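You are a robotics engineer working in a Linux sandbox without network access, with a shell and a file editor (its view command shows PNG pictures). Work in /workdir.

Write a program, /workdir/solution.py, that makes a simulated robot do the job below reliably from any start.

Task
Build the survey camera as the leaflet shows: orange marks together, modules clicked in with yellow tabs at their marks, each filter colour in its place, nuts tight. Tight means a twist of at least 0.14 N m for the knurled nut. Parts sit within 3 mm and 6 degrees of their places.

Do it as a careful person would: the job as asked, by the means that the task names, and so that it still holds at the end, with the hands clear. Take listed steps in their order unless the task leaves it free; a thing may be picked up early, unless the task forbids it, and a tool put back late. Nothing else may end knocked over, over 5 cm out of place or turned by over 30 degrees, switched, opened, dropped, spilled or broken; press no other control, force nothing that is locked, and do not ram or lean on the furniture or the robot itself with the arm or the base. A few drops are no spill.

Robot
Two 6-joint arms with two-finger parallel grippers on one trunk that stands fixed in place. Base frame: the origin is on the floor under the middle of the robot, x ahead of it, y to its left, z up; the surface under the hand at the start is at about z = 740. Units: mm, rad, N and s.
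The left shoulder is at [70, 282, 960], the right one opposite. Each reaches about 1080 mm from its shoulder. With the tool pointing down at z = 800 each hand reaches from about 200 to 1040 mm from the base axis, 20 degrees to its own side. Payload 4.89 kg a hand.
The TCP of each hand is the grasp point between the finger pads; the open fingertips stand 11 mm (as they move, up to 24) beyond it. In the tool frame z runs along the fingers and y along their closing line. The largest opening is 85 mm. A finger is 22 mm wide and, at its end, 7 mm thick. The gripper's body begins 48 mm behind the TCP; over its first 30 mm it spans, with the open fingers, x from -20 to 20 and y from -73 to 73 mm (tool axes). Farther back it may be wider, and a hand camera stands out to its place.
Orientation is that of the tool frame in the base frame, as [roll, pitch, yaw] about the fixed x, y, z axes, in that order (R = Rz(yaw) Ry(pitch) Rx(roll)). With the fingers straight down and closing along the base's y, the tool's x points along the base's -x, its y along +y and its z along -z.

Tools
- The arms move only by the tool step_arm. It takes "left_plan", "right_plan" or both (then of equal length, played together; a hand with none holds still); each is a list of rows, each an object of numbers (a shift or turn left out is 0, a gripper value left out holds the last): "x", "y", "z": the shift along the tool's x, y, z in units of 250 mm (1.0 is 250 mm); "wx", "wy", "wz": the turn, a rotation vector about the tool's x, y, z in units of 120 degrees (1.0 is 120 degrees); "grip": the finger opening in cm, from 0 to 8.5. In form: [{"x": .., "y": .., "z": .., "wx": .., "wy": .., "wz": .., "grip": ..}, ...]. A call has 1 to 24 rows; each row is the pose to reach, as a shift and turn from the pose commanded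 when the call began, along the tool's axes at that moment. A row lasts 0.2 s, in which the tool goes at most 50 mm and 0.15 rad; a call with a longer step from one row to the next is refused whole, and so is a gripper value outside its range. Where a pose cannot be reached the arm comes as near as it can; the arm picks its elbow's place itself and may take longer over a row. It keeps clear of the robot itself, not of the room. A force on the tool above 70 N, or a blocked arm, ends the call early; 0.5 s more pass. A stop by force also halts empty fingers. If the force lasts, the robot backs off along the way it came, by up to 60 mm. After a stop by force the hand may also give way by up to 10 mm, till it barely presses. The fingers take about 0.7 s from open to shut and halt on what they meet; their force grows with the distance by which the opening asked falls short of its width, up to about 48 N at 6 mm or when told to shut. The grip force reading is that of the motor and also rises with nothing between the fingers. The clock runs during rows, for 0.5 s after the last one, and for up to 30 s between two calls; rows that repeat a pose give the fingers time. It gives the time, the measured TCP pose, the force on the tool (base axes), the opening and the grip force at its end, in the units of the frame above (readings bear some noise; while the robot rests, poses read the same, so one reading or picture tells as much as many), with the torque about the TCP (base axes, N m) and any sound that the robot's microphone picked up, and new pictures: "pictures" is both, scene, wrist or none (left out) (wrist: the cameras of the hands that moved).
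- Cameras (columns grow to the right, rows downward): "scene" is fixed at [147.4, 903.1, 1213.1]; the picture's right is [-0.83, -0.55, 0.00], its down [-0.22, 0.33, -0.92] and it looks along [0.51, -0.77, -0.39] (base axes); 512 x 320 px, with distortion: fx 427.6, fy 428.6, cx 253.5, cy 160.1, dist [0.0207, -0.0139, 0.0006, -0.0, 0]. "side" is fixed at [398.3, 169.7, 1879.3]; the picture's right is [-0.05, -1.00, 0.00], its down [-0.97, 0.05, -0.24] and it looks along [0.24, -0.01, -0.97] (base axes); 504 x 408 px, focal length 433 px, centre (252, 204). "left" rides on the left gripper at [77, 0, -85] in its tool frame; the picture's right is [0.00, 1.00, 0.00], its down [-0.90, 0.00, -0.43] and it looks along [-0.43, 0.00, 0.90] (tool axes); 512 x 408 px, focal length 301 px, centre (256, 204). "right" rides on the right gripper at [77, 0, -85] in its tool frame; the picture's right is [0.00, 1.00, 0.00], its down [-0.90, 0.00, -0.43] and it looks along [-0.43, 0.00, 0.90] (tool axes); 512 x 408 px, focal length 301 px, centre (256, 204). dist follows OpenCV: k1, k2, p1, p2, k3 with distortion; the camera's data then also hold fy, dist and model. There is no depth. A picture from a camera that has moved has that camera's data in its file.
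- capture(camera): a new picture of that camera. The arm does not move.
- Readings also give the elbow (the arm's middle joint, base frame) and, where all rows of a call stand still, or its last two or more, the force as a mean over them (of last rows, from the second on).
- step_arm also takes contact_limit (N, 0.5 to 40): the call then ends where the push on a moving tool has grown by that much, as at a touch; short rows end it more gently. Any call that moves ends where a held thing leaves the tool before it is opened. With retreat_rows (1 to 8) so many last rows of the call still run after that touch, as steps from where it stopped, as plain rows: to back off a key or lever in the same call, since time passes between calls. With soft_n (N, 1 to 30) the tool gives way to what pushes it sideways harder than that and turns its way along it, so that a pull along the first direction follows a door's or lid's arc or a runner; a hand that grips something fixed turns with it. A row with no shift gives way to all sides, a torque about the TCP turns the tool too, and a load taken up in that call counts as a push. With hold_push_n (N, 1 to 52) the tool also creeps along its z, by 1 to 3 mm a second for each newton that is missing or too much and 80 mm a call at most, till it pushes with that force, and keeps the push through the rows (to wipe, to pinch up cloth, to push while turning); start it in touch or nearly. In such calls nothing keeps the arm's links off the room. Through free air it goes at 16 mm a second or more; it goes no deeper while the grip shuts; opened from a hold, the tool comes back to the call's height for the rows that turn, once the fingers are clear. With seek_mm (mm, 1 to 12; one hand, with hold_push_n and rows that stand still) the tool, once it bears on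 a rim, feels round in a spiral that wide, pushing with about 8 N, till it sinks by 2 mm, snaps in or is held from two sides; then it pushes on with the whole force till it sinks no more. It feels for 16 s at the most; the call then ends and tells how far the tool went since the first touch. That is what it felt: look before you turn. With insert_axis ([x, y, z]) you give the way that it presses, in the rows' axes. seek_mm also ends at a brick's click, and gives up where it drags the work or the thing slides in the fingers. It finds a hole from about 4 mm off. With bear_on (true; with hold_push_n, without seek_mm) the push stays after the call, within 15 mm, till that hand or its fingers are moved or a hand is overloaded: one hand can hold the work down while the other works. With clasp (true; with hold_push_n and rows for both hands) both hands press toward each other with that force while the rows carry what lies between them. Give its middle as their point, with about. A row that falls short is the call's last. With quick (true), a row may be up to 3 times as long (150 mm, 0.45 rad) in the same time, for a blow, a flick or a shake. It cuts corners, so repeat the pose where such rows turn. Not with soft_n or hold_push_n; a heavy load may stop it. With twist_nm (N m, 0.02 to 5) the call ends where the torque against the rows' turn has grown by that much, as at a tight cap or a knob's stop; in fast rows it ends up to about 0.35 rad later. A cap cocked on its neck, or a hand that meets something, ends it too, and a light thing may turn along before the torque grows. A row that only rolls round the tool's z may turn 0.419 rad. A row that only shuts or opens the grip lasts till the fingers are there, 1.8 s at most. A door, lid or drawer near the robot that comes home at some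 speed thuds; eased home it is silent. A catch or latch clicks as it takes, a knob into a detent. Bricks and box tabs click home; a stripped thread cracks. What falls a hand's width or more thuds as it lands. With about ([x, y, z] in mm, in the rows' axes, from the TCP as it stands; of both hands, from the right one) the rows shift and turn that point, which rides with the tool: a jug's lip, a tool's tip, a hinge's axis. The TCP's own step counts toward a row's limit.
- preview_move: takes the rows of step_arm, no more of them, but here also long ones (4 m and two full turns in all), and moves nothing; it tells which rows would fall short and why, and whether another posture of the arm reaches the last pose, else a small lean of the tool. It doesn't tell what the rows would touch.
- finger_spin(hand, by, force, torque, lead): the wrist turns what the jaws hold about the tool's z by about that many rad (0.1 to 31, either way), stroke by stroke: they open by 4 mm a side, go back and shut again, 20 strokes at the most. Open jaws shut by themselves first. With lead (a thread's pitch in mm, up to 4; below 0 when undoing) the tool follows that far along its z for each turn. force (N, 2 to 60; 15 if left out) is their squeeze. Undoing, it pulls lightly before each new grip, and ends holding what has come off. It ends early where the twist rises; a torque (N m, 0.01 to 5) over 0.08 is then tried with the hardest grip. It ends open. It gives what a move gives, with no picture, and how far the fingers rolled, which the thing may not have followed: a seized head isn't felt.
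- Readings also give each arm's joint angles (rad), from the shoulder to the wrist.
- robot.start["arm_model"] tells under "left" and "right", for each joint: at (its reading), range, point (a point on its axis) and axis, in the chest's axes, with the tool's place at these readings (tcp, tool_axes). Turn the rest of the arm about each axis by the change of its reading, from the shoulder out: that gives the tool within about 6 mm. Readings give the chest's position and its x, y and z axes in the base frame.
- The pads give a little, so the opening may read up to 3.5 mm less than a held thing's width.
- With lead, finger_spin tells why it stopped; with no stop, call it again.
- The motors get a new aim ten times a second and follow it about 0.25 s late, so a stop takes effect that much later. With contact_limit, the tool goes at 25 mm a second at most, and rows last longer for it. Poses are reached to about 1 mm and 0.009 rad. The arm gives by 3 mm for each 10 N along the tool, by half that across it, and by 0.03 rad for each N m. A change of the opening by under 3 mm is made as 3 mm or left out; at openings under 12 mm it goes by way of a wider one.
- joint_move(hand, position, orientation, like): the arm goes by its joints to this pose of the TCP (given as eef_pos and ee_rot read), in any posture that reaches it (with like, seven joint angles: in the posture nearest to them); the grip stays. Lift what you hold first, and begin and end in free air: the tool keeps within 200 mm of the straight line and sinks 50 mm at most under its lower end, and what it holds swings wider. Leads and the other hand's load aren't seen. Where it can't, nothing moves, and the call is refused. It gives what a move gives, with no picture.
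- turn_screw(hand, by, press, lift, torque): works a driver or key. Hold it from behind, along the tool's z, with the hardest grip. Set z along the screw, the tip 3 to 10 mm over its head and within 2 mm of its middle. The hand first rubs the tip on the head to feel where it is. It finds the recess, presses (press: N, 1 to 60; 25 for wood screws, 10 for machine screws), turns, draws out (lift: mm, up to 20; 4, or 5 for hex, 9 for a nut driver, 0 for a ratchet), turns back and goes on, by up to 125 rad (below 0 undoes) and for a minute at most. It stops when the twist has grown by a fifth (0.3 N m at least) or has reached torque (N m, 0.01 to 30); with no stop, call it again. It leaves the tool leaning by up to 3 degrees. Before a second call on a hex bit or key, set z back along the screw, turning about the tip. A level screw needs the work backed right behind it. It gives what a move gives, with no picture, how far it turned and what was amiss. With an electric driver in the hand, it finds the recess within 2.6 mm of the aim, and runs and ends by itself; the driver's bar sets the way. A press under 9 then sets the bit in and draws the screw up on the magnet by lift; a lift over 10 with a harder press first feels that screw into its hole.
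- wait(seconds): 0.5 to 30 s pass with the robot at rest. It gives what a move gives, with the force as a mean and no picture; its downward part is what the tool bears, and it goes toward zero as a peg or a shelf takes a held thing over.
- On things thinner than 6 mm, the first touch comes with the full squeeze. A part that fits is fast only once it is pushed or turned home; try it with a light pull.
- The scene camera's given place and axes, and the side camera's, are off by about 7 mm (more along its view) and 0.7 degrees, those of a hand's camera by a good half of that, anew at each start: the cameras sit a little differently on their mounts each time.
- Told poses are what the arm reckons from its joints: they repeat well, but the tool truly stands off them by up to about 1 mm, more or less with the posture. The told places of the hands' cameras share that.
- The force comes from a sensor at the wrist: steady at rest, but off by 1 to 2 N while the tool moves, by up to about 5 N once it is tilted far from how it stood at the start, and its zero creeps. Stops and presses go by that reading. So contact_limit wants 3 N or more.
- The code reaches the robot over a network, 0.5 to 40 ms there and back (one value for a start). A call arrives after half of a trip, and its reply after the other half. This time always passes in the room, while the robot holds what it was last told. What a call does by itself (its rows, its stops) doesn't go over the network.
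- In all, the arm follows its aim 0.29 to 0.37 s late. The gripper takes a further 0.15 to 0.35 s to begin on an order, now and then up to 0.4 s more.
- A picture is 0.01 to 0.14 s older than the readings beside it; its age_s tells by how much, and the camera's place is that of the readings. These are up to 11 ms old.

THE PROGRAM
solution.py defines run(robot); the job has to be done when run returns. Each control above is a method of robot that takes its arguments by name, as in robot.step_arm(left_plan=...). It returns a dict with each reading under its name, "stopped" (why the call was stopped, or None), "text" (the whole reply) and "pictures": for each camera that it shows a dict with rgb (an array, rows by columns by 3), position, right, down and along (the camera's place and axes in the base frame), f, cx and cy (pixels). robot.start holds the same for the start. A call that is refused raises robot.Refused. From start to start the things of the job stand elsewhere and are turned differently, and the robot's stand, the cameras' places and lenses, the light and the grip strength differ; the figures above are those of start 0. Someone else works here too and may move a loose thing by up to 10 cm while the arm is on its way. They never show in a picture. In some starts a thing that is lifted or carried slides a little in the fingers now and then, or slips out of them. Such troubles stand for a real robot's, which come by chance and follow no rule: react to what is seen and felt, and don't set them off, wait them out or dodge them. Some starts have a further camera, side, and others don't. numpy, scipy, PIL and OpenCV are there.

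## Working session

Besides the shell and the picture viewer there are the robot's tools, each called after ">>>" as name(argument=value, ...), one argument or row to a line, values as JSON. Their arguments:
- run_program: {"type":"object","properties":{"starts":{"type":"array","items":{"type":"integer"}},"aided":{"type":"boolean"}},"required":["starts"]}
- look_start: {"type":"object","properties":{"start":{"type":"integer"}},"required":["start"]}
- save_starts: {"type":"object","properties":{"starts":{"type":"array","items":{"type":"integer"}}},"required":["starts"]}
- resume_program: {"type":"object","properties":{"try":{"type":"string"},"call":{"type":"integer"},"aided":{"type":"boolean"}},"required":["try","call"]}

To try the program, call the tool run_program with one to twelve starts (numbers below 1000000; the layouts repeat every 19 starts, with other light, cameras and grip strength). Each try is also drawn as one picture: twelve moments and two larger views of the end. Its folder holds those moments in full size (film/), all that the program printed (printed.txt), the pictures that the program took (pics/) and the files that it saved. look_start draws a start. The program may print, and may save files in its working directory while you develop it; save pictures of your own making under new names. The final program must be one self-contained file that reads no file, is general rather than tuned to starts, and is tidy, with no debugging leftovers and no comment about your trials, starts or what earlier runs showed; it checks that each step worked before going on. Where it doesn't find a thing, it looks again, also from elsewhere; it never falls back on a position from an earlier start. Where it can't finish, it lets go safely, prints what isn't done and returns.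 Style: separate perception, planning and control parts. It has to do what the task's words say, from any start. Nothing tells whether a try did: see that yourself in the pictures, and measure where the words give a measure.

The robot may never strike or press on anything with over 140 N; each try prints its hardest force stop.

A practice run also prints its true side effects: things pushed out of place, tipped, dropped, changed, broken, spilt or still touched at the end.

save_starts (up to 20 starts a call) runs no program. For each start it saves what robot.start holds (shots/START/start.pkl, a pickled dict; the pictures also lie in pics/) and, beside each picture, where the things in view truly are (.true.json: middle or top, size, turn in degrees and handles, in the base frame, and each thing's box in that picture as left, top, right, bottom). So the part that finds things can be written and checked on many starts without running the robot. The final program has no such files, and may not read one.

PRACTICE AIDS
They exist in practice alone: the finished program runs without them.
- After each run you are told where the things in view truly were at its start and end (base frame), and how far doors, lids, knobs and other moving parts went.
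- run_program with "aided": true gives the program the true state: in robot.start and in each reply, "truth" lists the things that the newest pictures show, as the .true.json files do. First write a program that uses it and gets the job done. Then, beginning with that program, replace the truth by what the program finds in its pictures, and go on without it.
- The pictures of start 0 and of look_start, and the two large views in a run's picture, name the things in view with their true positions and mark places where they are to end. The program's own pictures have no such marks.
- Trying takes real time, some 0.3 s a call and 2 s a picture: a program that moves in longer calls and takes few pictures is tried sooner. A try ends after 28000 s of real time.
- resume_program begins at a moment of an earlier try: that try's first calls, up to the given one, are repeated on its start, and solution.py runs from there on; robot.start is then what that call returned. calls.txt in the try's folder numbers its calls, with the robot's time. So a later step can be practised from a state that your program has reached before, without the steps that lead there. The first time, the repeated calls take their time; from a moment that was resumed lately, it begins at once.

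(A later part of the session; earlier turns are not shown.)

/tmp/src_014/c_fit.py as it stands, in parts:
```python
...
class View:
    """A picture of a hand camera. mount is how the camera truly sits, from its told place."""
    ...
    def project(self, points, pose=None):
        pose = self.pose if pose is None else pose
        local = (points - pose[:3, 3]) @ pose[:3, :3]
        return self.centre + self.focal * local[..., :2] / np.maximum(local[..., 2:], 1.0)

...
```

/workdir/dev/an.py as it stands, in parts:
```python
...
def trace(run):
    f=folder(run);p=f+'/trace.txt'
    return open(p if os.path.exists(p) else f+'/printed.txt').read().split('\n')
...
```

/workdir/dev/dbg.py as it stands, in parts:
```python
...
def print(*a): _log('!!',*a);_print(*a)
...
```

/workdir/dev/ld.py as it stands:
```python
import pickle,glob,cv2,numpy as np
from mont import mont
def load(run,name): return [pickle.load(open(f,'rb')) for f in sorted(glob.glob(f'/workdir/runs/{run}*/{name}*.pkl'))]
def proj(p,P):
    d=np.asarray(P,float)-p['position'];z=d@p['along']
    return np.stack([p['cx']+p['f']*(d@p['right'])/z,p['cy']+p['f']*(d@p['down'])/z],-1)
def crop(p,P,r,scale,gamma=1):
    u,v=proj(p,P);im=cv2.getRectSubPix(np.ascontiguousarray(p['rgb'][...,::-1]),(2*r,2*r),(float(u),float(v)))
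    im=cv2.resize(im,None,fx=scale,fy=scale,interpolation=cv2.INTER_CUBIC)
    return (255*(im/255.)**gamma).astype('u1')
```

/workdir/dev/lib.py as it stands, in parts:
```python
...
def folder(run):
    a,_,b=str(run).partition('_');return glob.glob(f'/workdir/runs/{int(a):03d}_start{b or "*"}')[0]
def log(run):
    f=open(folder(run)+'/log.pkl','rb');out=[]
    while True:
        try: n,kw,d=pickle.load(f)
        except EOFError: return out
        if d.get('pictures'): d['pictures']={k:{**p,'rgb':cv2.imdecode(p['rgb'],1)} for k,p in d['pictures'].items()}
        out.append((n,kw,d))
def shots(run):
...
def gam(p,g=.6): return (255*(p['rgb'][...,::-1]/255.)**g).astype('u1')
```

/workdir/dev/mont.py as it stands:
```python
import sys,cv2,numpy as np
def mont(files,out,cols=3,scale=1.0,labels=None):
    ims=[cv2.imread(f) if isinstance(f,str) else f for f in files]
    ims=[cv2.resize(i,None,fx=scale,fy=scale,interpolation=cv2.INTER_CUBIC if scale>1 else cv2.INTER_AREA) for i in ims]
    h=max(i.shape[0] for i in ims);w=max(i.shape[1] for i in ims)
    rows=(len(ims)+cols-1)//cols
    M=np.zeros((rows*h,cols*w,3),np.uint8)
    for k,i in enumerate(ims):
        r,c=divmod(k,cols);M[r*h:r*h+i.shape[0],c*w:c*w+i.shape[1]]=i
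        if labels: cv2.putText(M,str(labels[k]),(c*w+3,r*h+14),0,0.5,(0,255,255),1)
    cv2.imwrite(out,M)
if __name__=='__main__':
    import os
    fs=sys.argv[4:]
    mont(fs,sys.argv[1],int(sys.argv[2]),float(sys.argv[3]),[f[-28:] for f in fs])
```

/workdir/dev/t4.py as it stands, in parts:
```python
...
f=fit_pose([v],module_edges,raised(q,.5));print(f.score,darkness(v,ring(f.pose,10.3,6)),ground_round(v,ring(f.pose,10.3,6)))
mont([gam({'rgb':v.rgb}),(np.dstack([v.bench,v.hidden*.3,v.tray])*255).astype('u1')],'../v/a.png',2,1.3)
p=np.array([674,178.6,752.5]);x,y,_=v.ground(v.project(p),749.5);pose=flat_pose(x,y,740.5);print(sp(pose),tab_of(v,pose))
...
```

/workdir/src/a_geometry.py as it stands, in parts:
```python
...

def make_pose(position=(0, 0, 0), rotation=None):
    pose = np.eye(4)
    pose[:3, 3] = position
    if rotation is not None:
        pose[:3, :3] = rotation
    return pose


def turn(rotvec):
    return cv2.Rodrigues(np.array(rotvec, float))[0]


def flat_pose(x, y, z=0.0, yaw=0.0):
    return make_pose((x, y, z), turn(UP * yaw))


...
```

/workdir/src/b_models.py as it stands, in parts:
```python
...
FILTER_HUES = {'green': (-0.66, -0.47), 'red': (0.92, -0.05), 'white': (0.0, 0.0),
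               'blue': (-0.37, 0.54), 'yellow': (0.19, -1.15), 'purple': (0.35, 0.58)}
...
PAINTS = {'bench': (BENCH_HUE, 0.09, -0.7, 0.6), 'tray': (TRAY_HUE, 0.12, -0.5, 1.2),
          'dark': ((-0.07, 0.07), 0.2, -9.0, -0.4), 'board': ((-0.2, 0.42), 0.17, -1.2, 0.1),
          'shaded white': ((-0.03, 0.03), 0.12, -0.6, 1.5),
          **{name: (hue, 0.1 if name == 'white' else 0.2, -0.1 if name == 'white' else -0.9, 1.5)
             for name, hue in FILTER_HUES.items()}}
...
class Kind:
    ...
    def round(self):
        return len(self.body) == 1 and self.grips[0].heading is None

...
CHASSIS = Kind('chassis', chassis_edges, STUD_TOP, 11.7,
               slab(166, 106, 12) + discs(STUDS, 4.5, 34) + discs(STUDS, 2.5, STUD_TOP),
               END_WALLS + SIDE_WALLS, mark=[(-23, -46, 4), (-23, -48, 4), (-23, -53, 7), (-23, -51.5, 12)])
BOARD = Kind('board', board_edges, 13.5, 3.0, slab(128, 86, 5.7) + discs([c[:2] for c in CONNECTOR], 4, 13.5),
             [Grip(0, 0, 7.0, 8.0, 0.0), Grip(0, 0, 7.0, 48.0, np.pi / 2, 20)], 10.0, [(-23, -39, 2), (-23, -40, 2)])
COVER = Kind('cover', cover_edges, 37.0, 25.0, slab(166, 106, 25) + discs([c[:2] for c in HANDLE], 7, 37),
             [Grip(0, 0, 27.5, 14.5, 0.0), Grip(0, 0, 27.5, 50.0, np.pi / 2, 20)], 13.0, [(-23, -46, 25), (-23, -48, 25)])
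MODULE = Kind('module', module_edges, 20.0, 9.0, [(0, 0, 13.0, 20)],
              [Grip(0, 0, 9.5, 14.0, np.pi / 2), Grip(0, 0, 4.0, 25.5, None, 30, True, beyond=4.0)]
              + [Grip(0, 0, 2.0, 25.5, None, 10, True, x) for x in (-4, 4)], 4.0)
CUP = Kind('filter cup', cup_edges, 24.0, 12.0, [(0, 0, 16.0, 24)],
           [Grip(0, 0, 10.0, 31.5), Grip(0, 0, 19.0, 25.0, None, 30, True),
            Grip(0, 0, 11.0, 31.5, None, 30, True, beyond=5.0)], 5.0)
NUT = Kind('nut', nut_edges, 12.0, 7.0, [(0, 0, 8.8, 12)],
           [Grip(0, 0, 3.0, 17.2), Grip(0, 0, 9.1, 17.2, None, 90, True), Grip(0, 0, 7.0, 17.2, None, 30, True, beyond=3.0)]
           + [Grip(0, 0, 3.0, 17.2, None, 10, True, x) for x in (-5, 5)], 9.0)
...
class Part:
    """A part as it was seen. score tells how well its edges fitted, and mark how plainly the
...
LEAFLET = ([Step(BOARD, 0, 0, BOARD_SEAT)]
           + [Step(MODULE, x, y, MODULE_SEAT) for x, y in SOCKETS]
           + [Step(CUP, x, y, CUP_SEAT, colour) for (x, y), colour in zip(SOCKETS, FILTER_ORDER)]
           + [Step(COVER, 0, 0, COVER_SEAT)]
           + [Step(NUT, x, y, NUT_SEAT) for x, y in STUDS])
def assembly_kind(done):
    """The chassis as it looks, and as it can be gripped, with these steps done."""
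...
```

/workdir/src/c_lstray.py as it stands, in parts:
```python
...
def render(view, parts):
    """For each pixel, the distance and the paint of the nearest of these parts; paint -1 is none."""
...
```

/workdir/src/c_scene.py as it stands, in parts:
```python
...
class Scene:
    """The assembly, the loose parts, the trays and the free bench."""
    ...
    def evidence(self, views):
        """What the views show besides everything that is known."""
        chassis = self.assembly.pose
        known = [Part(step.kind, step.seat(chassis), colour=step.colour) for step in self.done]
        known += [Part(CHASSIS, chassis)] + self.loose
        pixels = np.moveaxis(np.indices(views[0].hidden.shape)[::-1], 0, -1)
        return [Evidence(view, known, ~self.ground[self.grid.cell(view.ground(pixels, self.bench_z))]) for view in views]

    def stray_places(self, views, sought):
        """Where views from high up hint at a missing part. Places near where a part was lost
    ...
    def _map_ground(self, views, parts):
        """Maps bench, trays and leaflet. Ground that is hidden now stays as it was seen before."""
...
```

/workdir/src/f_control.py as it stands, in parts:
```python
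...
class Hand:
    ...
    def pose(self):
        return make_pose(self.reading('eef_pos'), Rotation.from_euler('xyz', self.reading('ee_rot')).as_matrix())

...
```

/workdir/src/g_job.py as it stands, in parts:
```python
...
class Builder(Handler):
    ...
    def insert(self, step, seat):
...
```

```bash
cd /workdir/dev; cat > hs.py <<'E'
from lib import *
KINDS={k.name:k for k in(CHASSIS,BOARD,COVER,MODULE,CUP,NUT)}
_L={}
def getlog(run):
    if run not in _L: _L.clear();_L[run]=shots(run)
    return _L[run]
def hunts(run): return sorted(int(os.path.basename(f)[4:-4]) for f in glob.glob(folder(run)+'/hunt*.pkl'))
def state(run,n): return pickle.load(open(folder(run)+f'/hunt{n}.pkl','rb'))
def restore(run,n):
    st=state(run,n);S=getlog(run);mk=lambda k:View(S[k][1],S[k][2],st['mounts'][S[k][0]])
    sc=Scene();sc.bench_z=st['bench_z'];sc.done=[LEAFLET[i] for i in st['done']];sc.assembly=Part(assembly_kind(sc.done),st['A'])
    sc.loose=[Part(KINDS[a],b,colour=c,stray=d) for a,b,c,d in st['loose']];sc.misses=st['misses'];sc.lost_at=st['lost_at']
    un=lambda b:np.unpackbits(b)[:np.prod(sc.grid.shape)].reshape(sc.grid.shape)>0
    sc.bench,sc.tray=un(st['bench']),un(st['tray'])
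    ks=[max(k for k in S if k<=n and np.allclose(S[k][1]['position'],t[:3,3],atol=.01)) for t in st['told']]
    views=[mk(k) for k in ks];sc._map_ground(views,sc.loose)
    near=[k for k in S if n<k<=st['end']];m=st.get('per',4)
    groups=[near[i:i+m] for i in range(0,len(near),m)]
    sought=Part(KINDS[st['sought'][0]],np.eye(4),mark=0.,colour=st['sought'][1],stray=True)
    return sc,views,sought,groups,mk
def aim_of(vs):
    A=sum(np.eye(3)-np.outer(v.pose[:3,2],v.pose[:3,2]) for v in vs);b=sum((np.eye(3)-np.outer(v.pose[:3,2],v.pose[:3,2]))@v.eye for v in vs)
    return np.linalg.solve(A,b)
def cut(im,u,h): 
    u=np.round(u).astype(int).clip(0,(511,407));return cv2.copyMakeBorder(im,h,h,h,h,cv2.BORDER_CONSTANT)[u[1]:u[1]+2*h,u[0]:u[0]+2*h]
E
cat > t11.py <<'E'
from hs import *
ims=[]
for run,n in(('16_33',322),('16_42',266),('16_36',1024),('16_38',337)):
    sc,views,sought,groups,mk=restore(run,n);vs=[mk(k) for k in groups[0]];pt=aim_of(vs);print(run,groups,pt.round(),[p.round() for p in sc.stray_places(views,sought)[:3]])
    for e in sc.evidence(vs):
        u=e.view.project(pt);g=e.gains[list(PAINTS).index('dark')]
        ims+=[cut(gam({'rgb':e.view.rgb}),u,50),cut(np.dstack([(127+127*g).astype('u1')]*3),u,50)]
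mont(ims,'../v/a.png',8,1.7)
E
python3 t11.py
```

```text
16_33 [[325, 327, 330, 332]] [826.  -8. 790.] [array([826.,  -8., 788.]), array([858.,  56., 746.]), array([828., -80., 781.])]
16_42 [[269, 271, 274, 276], [279, 281, 284, 286], [289, 291, 294, 296]] [713.  -3. 755.] [array([712.,  -4., 754.]), array([700.,  64., 747.]), array([ 716., -112.,  747.])]
16_36 [[1026, 1028, 1031, 1033]] [829. -22. 757.] [array([830., -24., 753.]), array([572.,  44., 746.]), array([802., -18., 746.])]
16_38 [[340, 342, 345, 347], [349, 351, 354, 356], [358, 360, 363, 365]] [701.  66. 755.] [array([702.,  64., 754.]), array([702.,  34., 747.]), array([672.,  48., 747.])]
```

View /workdir/v/a.png

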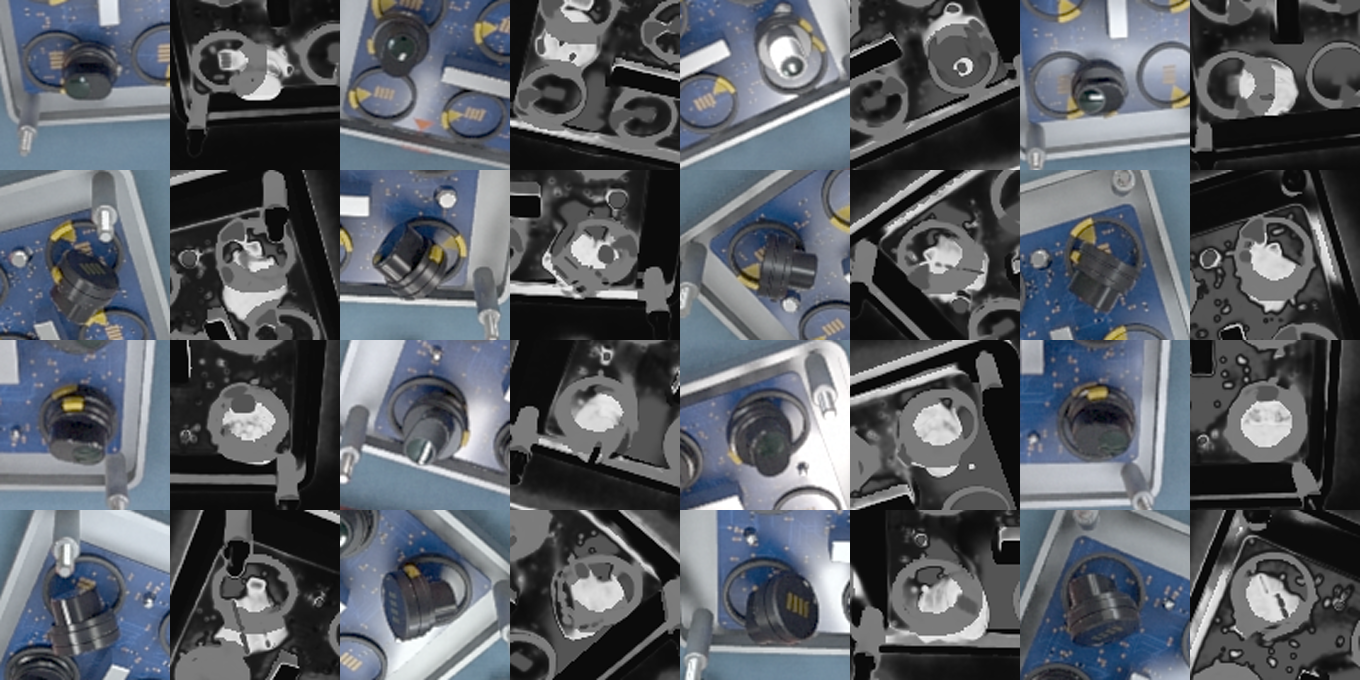

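```bash
cd /workdir/dev; python3 - <<'E'
from lib import *
for run,ks in(('16_41',[274]),('16_26',[372]),('16_42',[274])):
    L=log(run)
    for k in ks:
        print([t for t in L[k][2]['truth'] if 'mod' in str(t).lower()][:3])
print([t for t in L[274][2]['truth'] if 'mod' not in str(t).lower()][:4])
E
python3 - <<'E'
import sys;sys.path.insert(0,'/workdir/dev')
from lib import *
L=log('16_39')
for i,(n,kw,d) in enumerate(L):
    if 'refused' in d: print(i,n,{k:v[:2] for k,v in kw.items()},len(list(kw.values())[0]));print(L[i-1][0],L[i-2][0],L[i-2][2]['text'][:600])
E
```

```text
[{'name': 'sensor module', 'centre': [843.0, 18.0, 760.0], 'size': [25.0, 25.0, 20.0], 'yaw': -90.0, 'tilt': 0, 'foot_top_z': [750.0, 770.0]}, {'name': 'sensor module', 'centre': [789.0, -2.0, 763.0], 'size': [25.0, 25.0, 20.0], 'yaw': 167.0, 'tilt': 16, 'foot_top_z': [750.0, 776.0]}, {'name': 'sensor module', 'centre': [843.0, 64.0, 760.0], 'size': [25.0, 25.0, 20.0], 'yaw': -89.0, 'tilt': 0, 'foot_top_z': [750.0, 770.0]}]
[{'name': 'sensor module', 'centre': [803.0, 369.0, 758.0], 'size': [25.0, 25.0, 20.0], 'yaw': 39.0, 'tilt': 0, 'foot_top_z': [748.0, 768.0]}, {'name': 'sensor module', 'centre': [838.0, -28.0, 760.0], 'size': [25.0, 25.0, 20.0], 'yaw': 179.0, 'tilt': 0, 'foot_top_z': [750.0, 770.0]}, {'name': 'sensor module', 'centre': [792.0, -27.0, 760.0], 'size': [25.0, 25.0, 20.0], 'yaw': 179.0, 'tilt': 0, 'foot_top_z': [750.0, 770.0]}]
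[{'name': 'sensor module', 'centre': [857.0, 411.0, 758.0], 'size': [25.0, 25.0, 20.0], 'yaw': -156.0, 'tilt': 0, 'foot_top_z': [748.0, 768.0]}, {'name': 'sensor module', 'centre': [847.0, 331.0, 758.0], 'size': [25.0, 25.0, 20.0], 'yaw': -150.0, 'tilt': 0, 'foot_top_z': [748.0, 768.0]}, {'name': 'sensor module', 'centre': [816.0, 250.0, 758.0], 'size': [25.0, 25.0, 20.0], 'yaw': -38.0, 'tilt': 0, 'foot_top_z': [748.0, 768.0]}]
[{'name': 'camera chassis', 'centre': [763.0, -15.0, 763.0], 'size': [166.0, 106.0, 46.0], 'yaw': 17.0, 'tilt': 0, 'foot_top_z': [740.0, 786.0]}, {'name': 'sensor board', 'centre': [763.0, -15.0, 755.0], 'size': [128.0, 86.0, 14.0], 'yaw': 17.0, 'tilt': 0, 'foot_top_z': [748.0, 762.0]}, {'name': 'filter cup', 'centre': [760.0, -139.0, 760.0], 'size': [32.0, 32.0, 24.0], 'yaw': -80.0, 'tilt': 0, 'foot_top_z': [748.0, 772.0]}, {'name': 'filter cup', 'centre': [665.0, -124.0, 752.0], 'size': [32.0, 32.0, 24.0], 'yaw': 151.0, 'tilt': 0, 'foot_top_z': [740.0, 764.0]}]
110 step_arm {'right_plan': [{'x': -0.030130051733972322, 'y': 0.03269114297951683, 'z': -0.010206457407506605, 'wx': -0.110774369885422, 'wy': -0.010133323306999288, 'wz': 0.24936889915152066, 'grip': 8.5}, {'x': -0.03445169528934548, 'y': 0.03907242456268795, 'z': -0.011380331526826012, 'wx': -0.12725950491958601, 'wy': -0.016151404290712098, 'wz': 0.29133838012668156, 'grip': 8.5}]} 23
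step_arm capture taken
```

```bash
cd /workdir/dev; python3 - <<'E'
from lib import *
L=log('16_39')
for i in (107,109):
    print(L[i][2]['text'][:900]);print(len(list(L[i][1].values())[0]))
print(L[111][2]['text'][:300])
E
```

```text
clock: 224.0
left_eef_pos: [449.6, 479.5, 1000.1]
left_ee_rot: [3.141, -0.002, -3.14]
left_force: [-0.5, 0.8, 0.1]
left_moment: [-0.12, -0.06, 0.02]
left_finger_gap: 85.1
left_finger_force: 0.0
left_joint angles: [-0.499, -0.234, 0.0, 2.145, 1.909, 1.571, -0.497]
left_elbow: [-22.9, 366.8, 1373.0]
right_eef_pos: [1060.9, -624.0, 827.0]
right_ee_rot: [-2.538, -0.22, -1.246]
right_force: [0.5, 0.0, 0.2]
right_moment: [0.02, 0.07, 0.0]
right_finger_gap: 85.1
right_finger_force: 0.1
right_joint angles: [-0.389, 1.311, 0.0, 0.531, 2.438, 1.332, -2.279]
right_elbow: [443.0, -569.2, 1069.1]
right joints allow a turn about the tool's z of: [5.236, -0.698]
chest position: [0.2, 0.0, 960.0]
chest axes: [[1.0, 0.0, 0.0], [0.0, 1.0, 0.0], [0.0, 0.0, 1.0]]
4
clock: 228.8
left_eef_pos: [449.6, 479.5, 1000.1]
left_ee_rot: [3.141, -0.002, -3.14]
left_force: [0.0, 0.4, 0.8]
left_moment: [-0.07, 0.01, 0.01]
left_finger_gap: 85.1
left_finger_force: 0.1
left_joint angles: [-0.499, -0.234, 0.0, 2.145, 1.909, 1.571, -0.497]
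left_elbow: [-22.9, 366.8, 1373.0]
right_eef_pos: [946.5, -573.6, 837.6]
right_ee_rot: [-3.042, -0.14, -2.792]
right_force: [0.8, -0.7, -0.5]
right_moment: [0.11, 0.12, -0.02]
right_finger_gap: 85.1
right_finger_force: 0.0
right_joint angles: [-0.278, 1.408, 0.0, 0.026, 1.381, 1.733, -0.628]
right_elbow: [465.0, -528.1, 1028.9]
right hand out of reach, approached as far as the arm can: row 20 (row 20: joint 3 at its end (1 is at the shoulder); short by 3.0 mm and 0.105 rad)
right joints allow a turn about the tool's z of: [3.665, -2.269]
chest position: [0.2, 0.0, 960.0]
chest axes: [[1.0, 0.0, 0.0], [0.0, 1.0, 0.0], [0.0, 0.0, 1.
24
clock: 230.1
left_eef_pos: [449.6, 479.5, 1000.1]
left_ee_rot: [3.141, -0.002, -3.14]
left_force: [0.1, 0.3, 0.8]
left_moment: [-0.07, 0.02, 0.01]
left_finger_gap: 85.1
left_finger_force: 0.0
left_joint angles: [-0.499, -0.234, 0.0, 2.145, 1.909, 1.571, -0.497]
left_elbow: [-22.9, 366.8, 1373.0]
rig
```

```bash
cd /workdir/dev; cat > t12.py <<'E'
from hs import *
import re,collections
TK={'camera chassis':CHASSIS,'sensor board':BOARD,'sensor module':MODULE,'filter cup':CUP}
def kind_of(t):
    n=t['name'];return TK.get(n) or (NUT if 'nut' in n else COVER if 'cover' in n else None)
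def mounts(run):
    out={};L=log(run)
    for m in re.finditer(r'#(\d+)\s+calibrate -> \[(.*?)\]',open(folder(run)+'/trace.txt').read()):
        v=np.array(m[2].split(),float);k=int(m[1]);h=L[k][1]['camera'];out[h]=make_pose(v[:3],turn(v[3:]/1000))
    return out,L
if __name__=='__main__':
  D=collections.defaultdict(list);R=np.random.default_rng(0)
  for run in [f'14_{s}' for s in range(28,38) if s!=36]+[f'16_{s}' for s in(26,33,36,38,39,40,41,42)]:
    M,L=mounts(run);S=shots(run);ks=[k for k in S if S[k][1]['position'][2]<1020]
    for k in R.choice(ks,min(14,len(ks)),replace=False):
        v=View(S[k][1],S[k][2],M[S[k][0]]);parts=[]
        for t in L[k][2].get('truth',[]):
            kd=kind_of(t)
            if kd and t['tilt']==0 and t['foot_top_z'][0]<785: parts.append(Part(kd,flat_pose(*t['centre'][:2],t['foot_top_z'][0],np.radians(t['yaw'])),colour='red' if kd is CUP else ''))
        if not parts: continue
        rs=[render(v,[p]) for p in parts];d=np.array([r[0] for r in rs]);own=d.argmin(0)
        for i,p in enumerate(parts):
            for n,name in enumerate(PAINTS):
                m=cv2.erode(((own==i)&(rs[i][1]==n)&(v.hidden==0)&(d[i]<260)).astype('u1'),np.ones((5,5),'u1'))>0
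                if m.sum()<20: continue
                T=v.tones[m];key=p.kind.name+' '+name
                if name=='red':
                    h=np.median(T,0)[:2];key='cup '+min(FILTER_HUES,key=lambda c:np.linalg.norm(h-FILTER_HUES[c]))
                D[key].append(T[R.integers(len(T),size=min(len(T),150))])
  pickle.dump({k:np.vstack(x) for k,x in D.items()},open('/tmp/paints.pkl','wb'))
E
time python3 t12.py; cat > t13.py <<'E'
from lib import *
D=pickle.load(open('/tmp/paints.pkl','rb'));ims=[]
for k in sorted(D):
    T=D[k];print(f'{k:22s}',len(T),*(np.percentile(T[:,c],[5,25,50,75,95]).round(2) for c in range(3)))
    row=[]
    for a,b,ra,rb in((0,1,(-1.5,1.5),(-1.5,1.5)),(2,1,(-2.5,1.5),(-1.5,1.5))):
        H=np.histogram2d(-T[:,b],T[:,a],75,(rb,ra))[0];im=cv2.resize((255*(H/H.max())**.4).astype('u1'),None,fx=2,fy=2,interpolation=0);im=np.dstack([im]*3)
        im[75,:,2]=120;im[:,int(150*-ra[0]/(ra[1]-ra[0])),2]=120;row.append(im)
    ims.append(np.hstack(row))
mont(ims,'../v/a.png',4,1,sorted(D))
E
python3 t13.py
```

```text
board board            16524 [-0.6  -0.38 -0.22 -0.1   0.14] [-0.08  0.25  0.41  0.54  0.64] [-0.85 -0.48 -0.29 -0.03  0.4 ]
board dark             16156 [-0.28 -0.1  -0.05 -0.02  0.14] [-0.69  0.07  0.12  0.23  0.47] [-1.49 -0.91 -0.65 -0.45  0.07]
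board shaded white     9668 [-0.54 -0.4  -0.31 -0.21 -0.08] [0.22 0.43 0.5  0.56 0.63] [-1.12 -0.9  -0.8  -0.68 -0.39]
board white            14633 [-0.06 -0.04 -0.03 -0.02  0.  ] [-0.01  0.01  0.03  0.05  0.09] [-0.28  0.4   0.63  0.79  0.99]
chassis dark           17585 [-0.11 -0.07 -0.05 -0.03 -0.  ] [0.02 0.04 0.06 0.09 0.14] [-0.54 -0.36 -0.24 -0.1   0.23]
chassis shaded white   19016 [-0.27 -0.19 -0.05 -0.02  0.01] [-0.01  0.03  0.06  0.16  0.2 ] [-0.74 -0.53 -0.39 -0.04  0.58]
chassis white          17769 [-0.06 -0.04 -0.04 -0.02 -0.  ] [-0.    0.02  0.04  0.06  0.07] [-0.24  0.16  0.36  0.53  0.77]
cover shaded white     8113 [-0.03  0.16  0.24  0.44  0.73] [-0.15 -0.07 -0.04 -0.02  0.02] [-1.55 -0.41  0.05  0.18  0.33]
cover white            7950 [-0.03 -0.02 -0.01 -0.01  0.01] [-0.03 -0.02 -0.01 -0.01  0.01] [0.38 0.61 0.68 0.71 0.76]
cup blue               7707 [-0.6  -0.44 -0.36 -0.26  0.02] [0.27 0.47 0.53 0.58 0.64] [-0.91 -0.48 -0.26 -0.1   0.11]
cup green              6725 [-0.94 -0.75 -0.64 -0.51 -0.17] [-0.55 -0.47 -0.41 -0.32 -0.06] [-1.07 -0.65 -0.4  -0.21  0.04]
cup purple             6403 [0.08 0.27 0.34 0.41 0.72] [0.27 0.48 0.57 0.64 0.74] [-0.83 -0.44 -0.24 -0.09  0.06]
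cup red                4755 [0.33 0.74 0.91 1.06 1.32] [-0.13 -0.07 -0.03  0.    0.16] [-1.   -0.68 -0.42 -0.19  0.06]
cup white              7682 [-0.04 -0.01 -0.    0.02  0.31] [-0.06 -0.03 -0.02 -0.    0.05] [-0.51  0.1   0.35  0.5   0.66]
cup yellow             8052 [0.07 0.16 0.18 0.2  0.29] [-1.61 -1.22 -1.   -0.78 -0.29] [-0.75 -0.37 -0.1   0.12  0.31]
filter cup dark        33844 [-0.16 -0.06 -0.04 -0.01  0.04] [-0.    0.05  0.08  0.11  0.26] [-1.73 -1.21 -1.06 -0.76  0.19]
module dark            46358 [-0.27 -0.08 -0.03  0.07  0.6 ] [-0.08  0.01  0.06  0.11  0.28] [-1.95 -1.36 -1.07 -0.69 -0.02]
nut dark               8354 [-0.42 -0.23 -0.08 -0.05 -0.02] [0.03 0.08 0.11 0.19 0.32] [-2.18 -1.33 -1.06 -0.8  -0.52]
real	1m9.626s
user	1m29.984s
sys	0m1.625s
```

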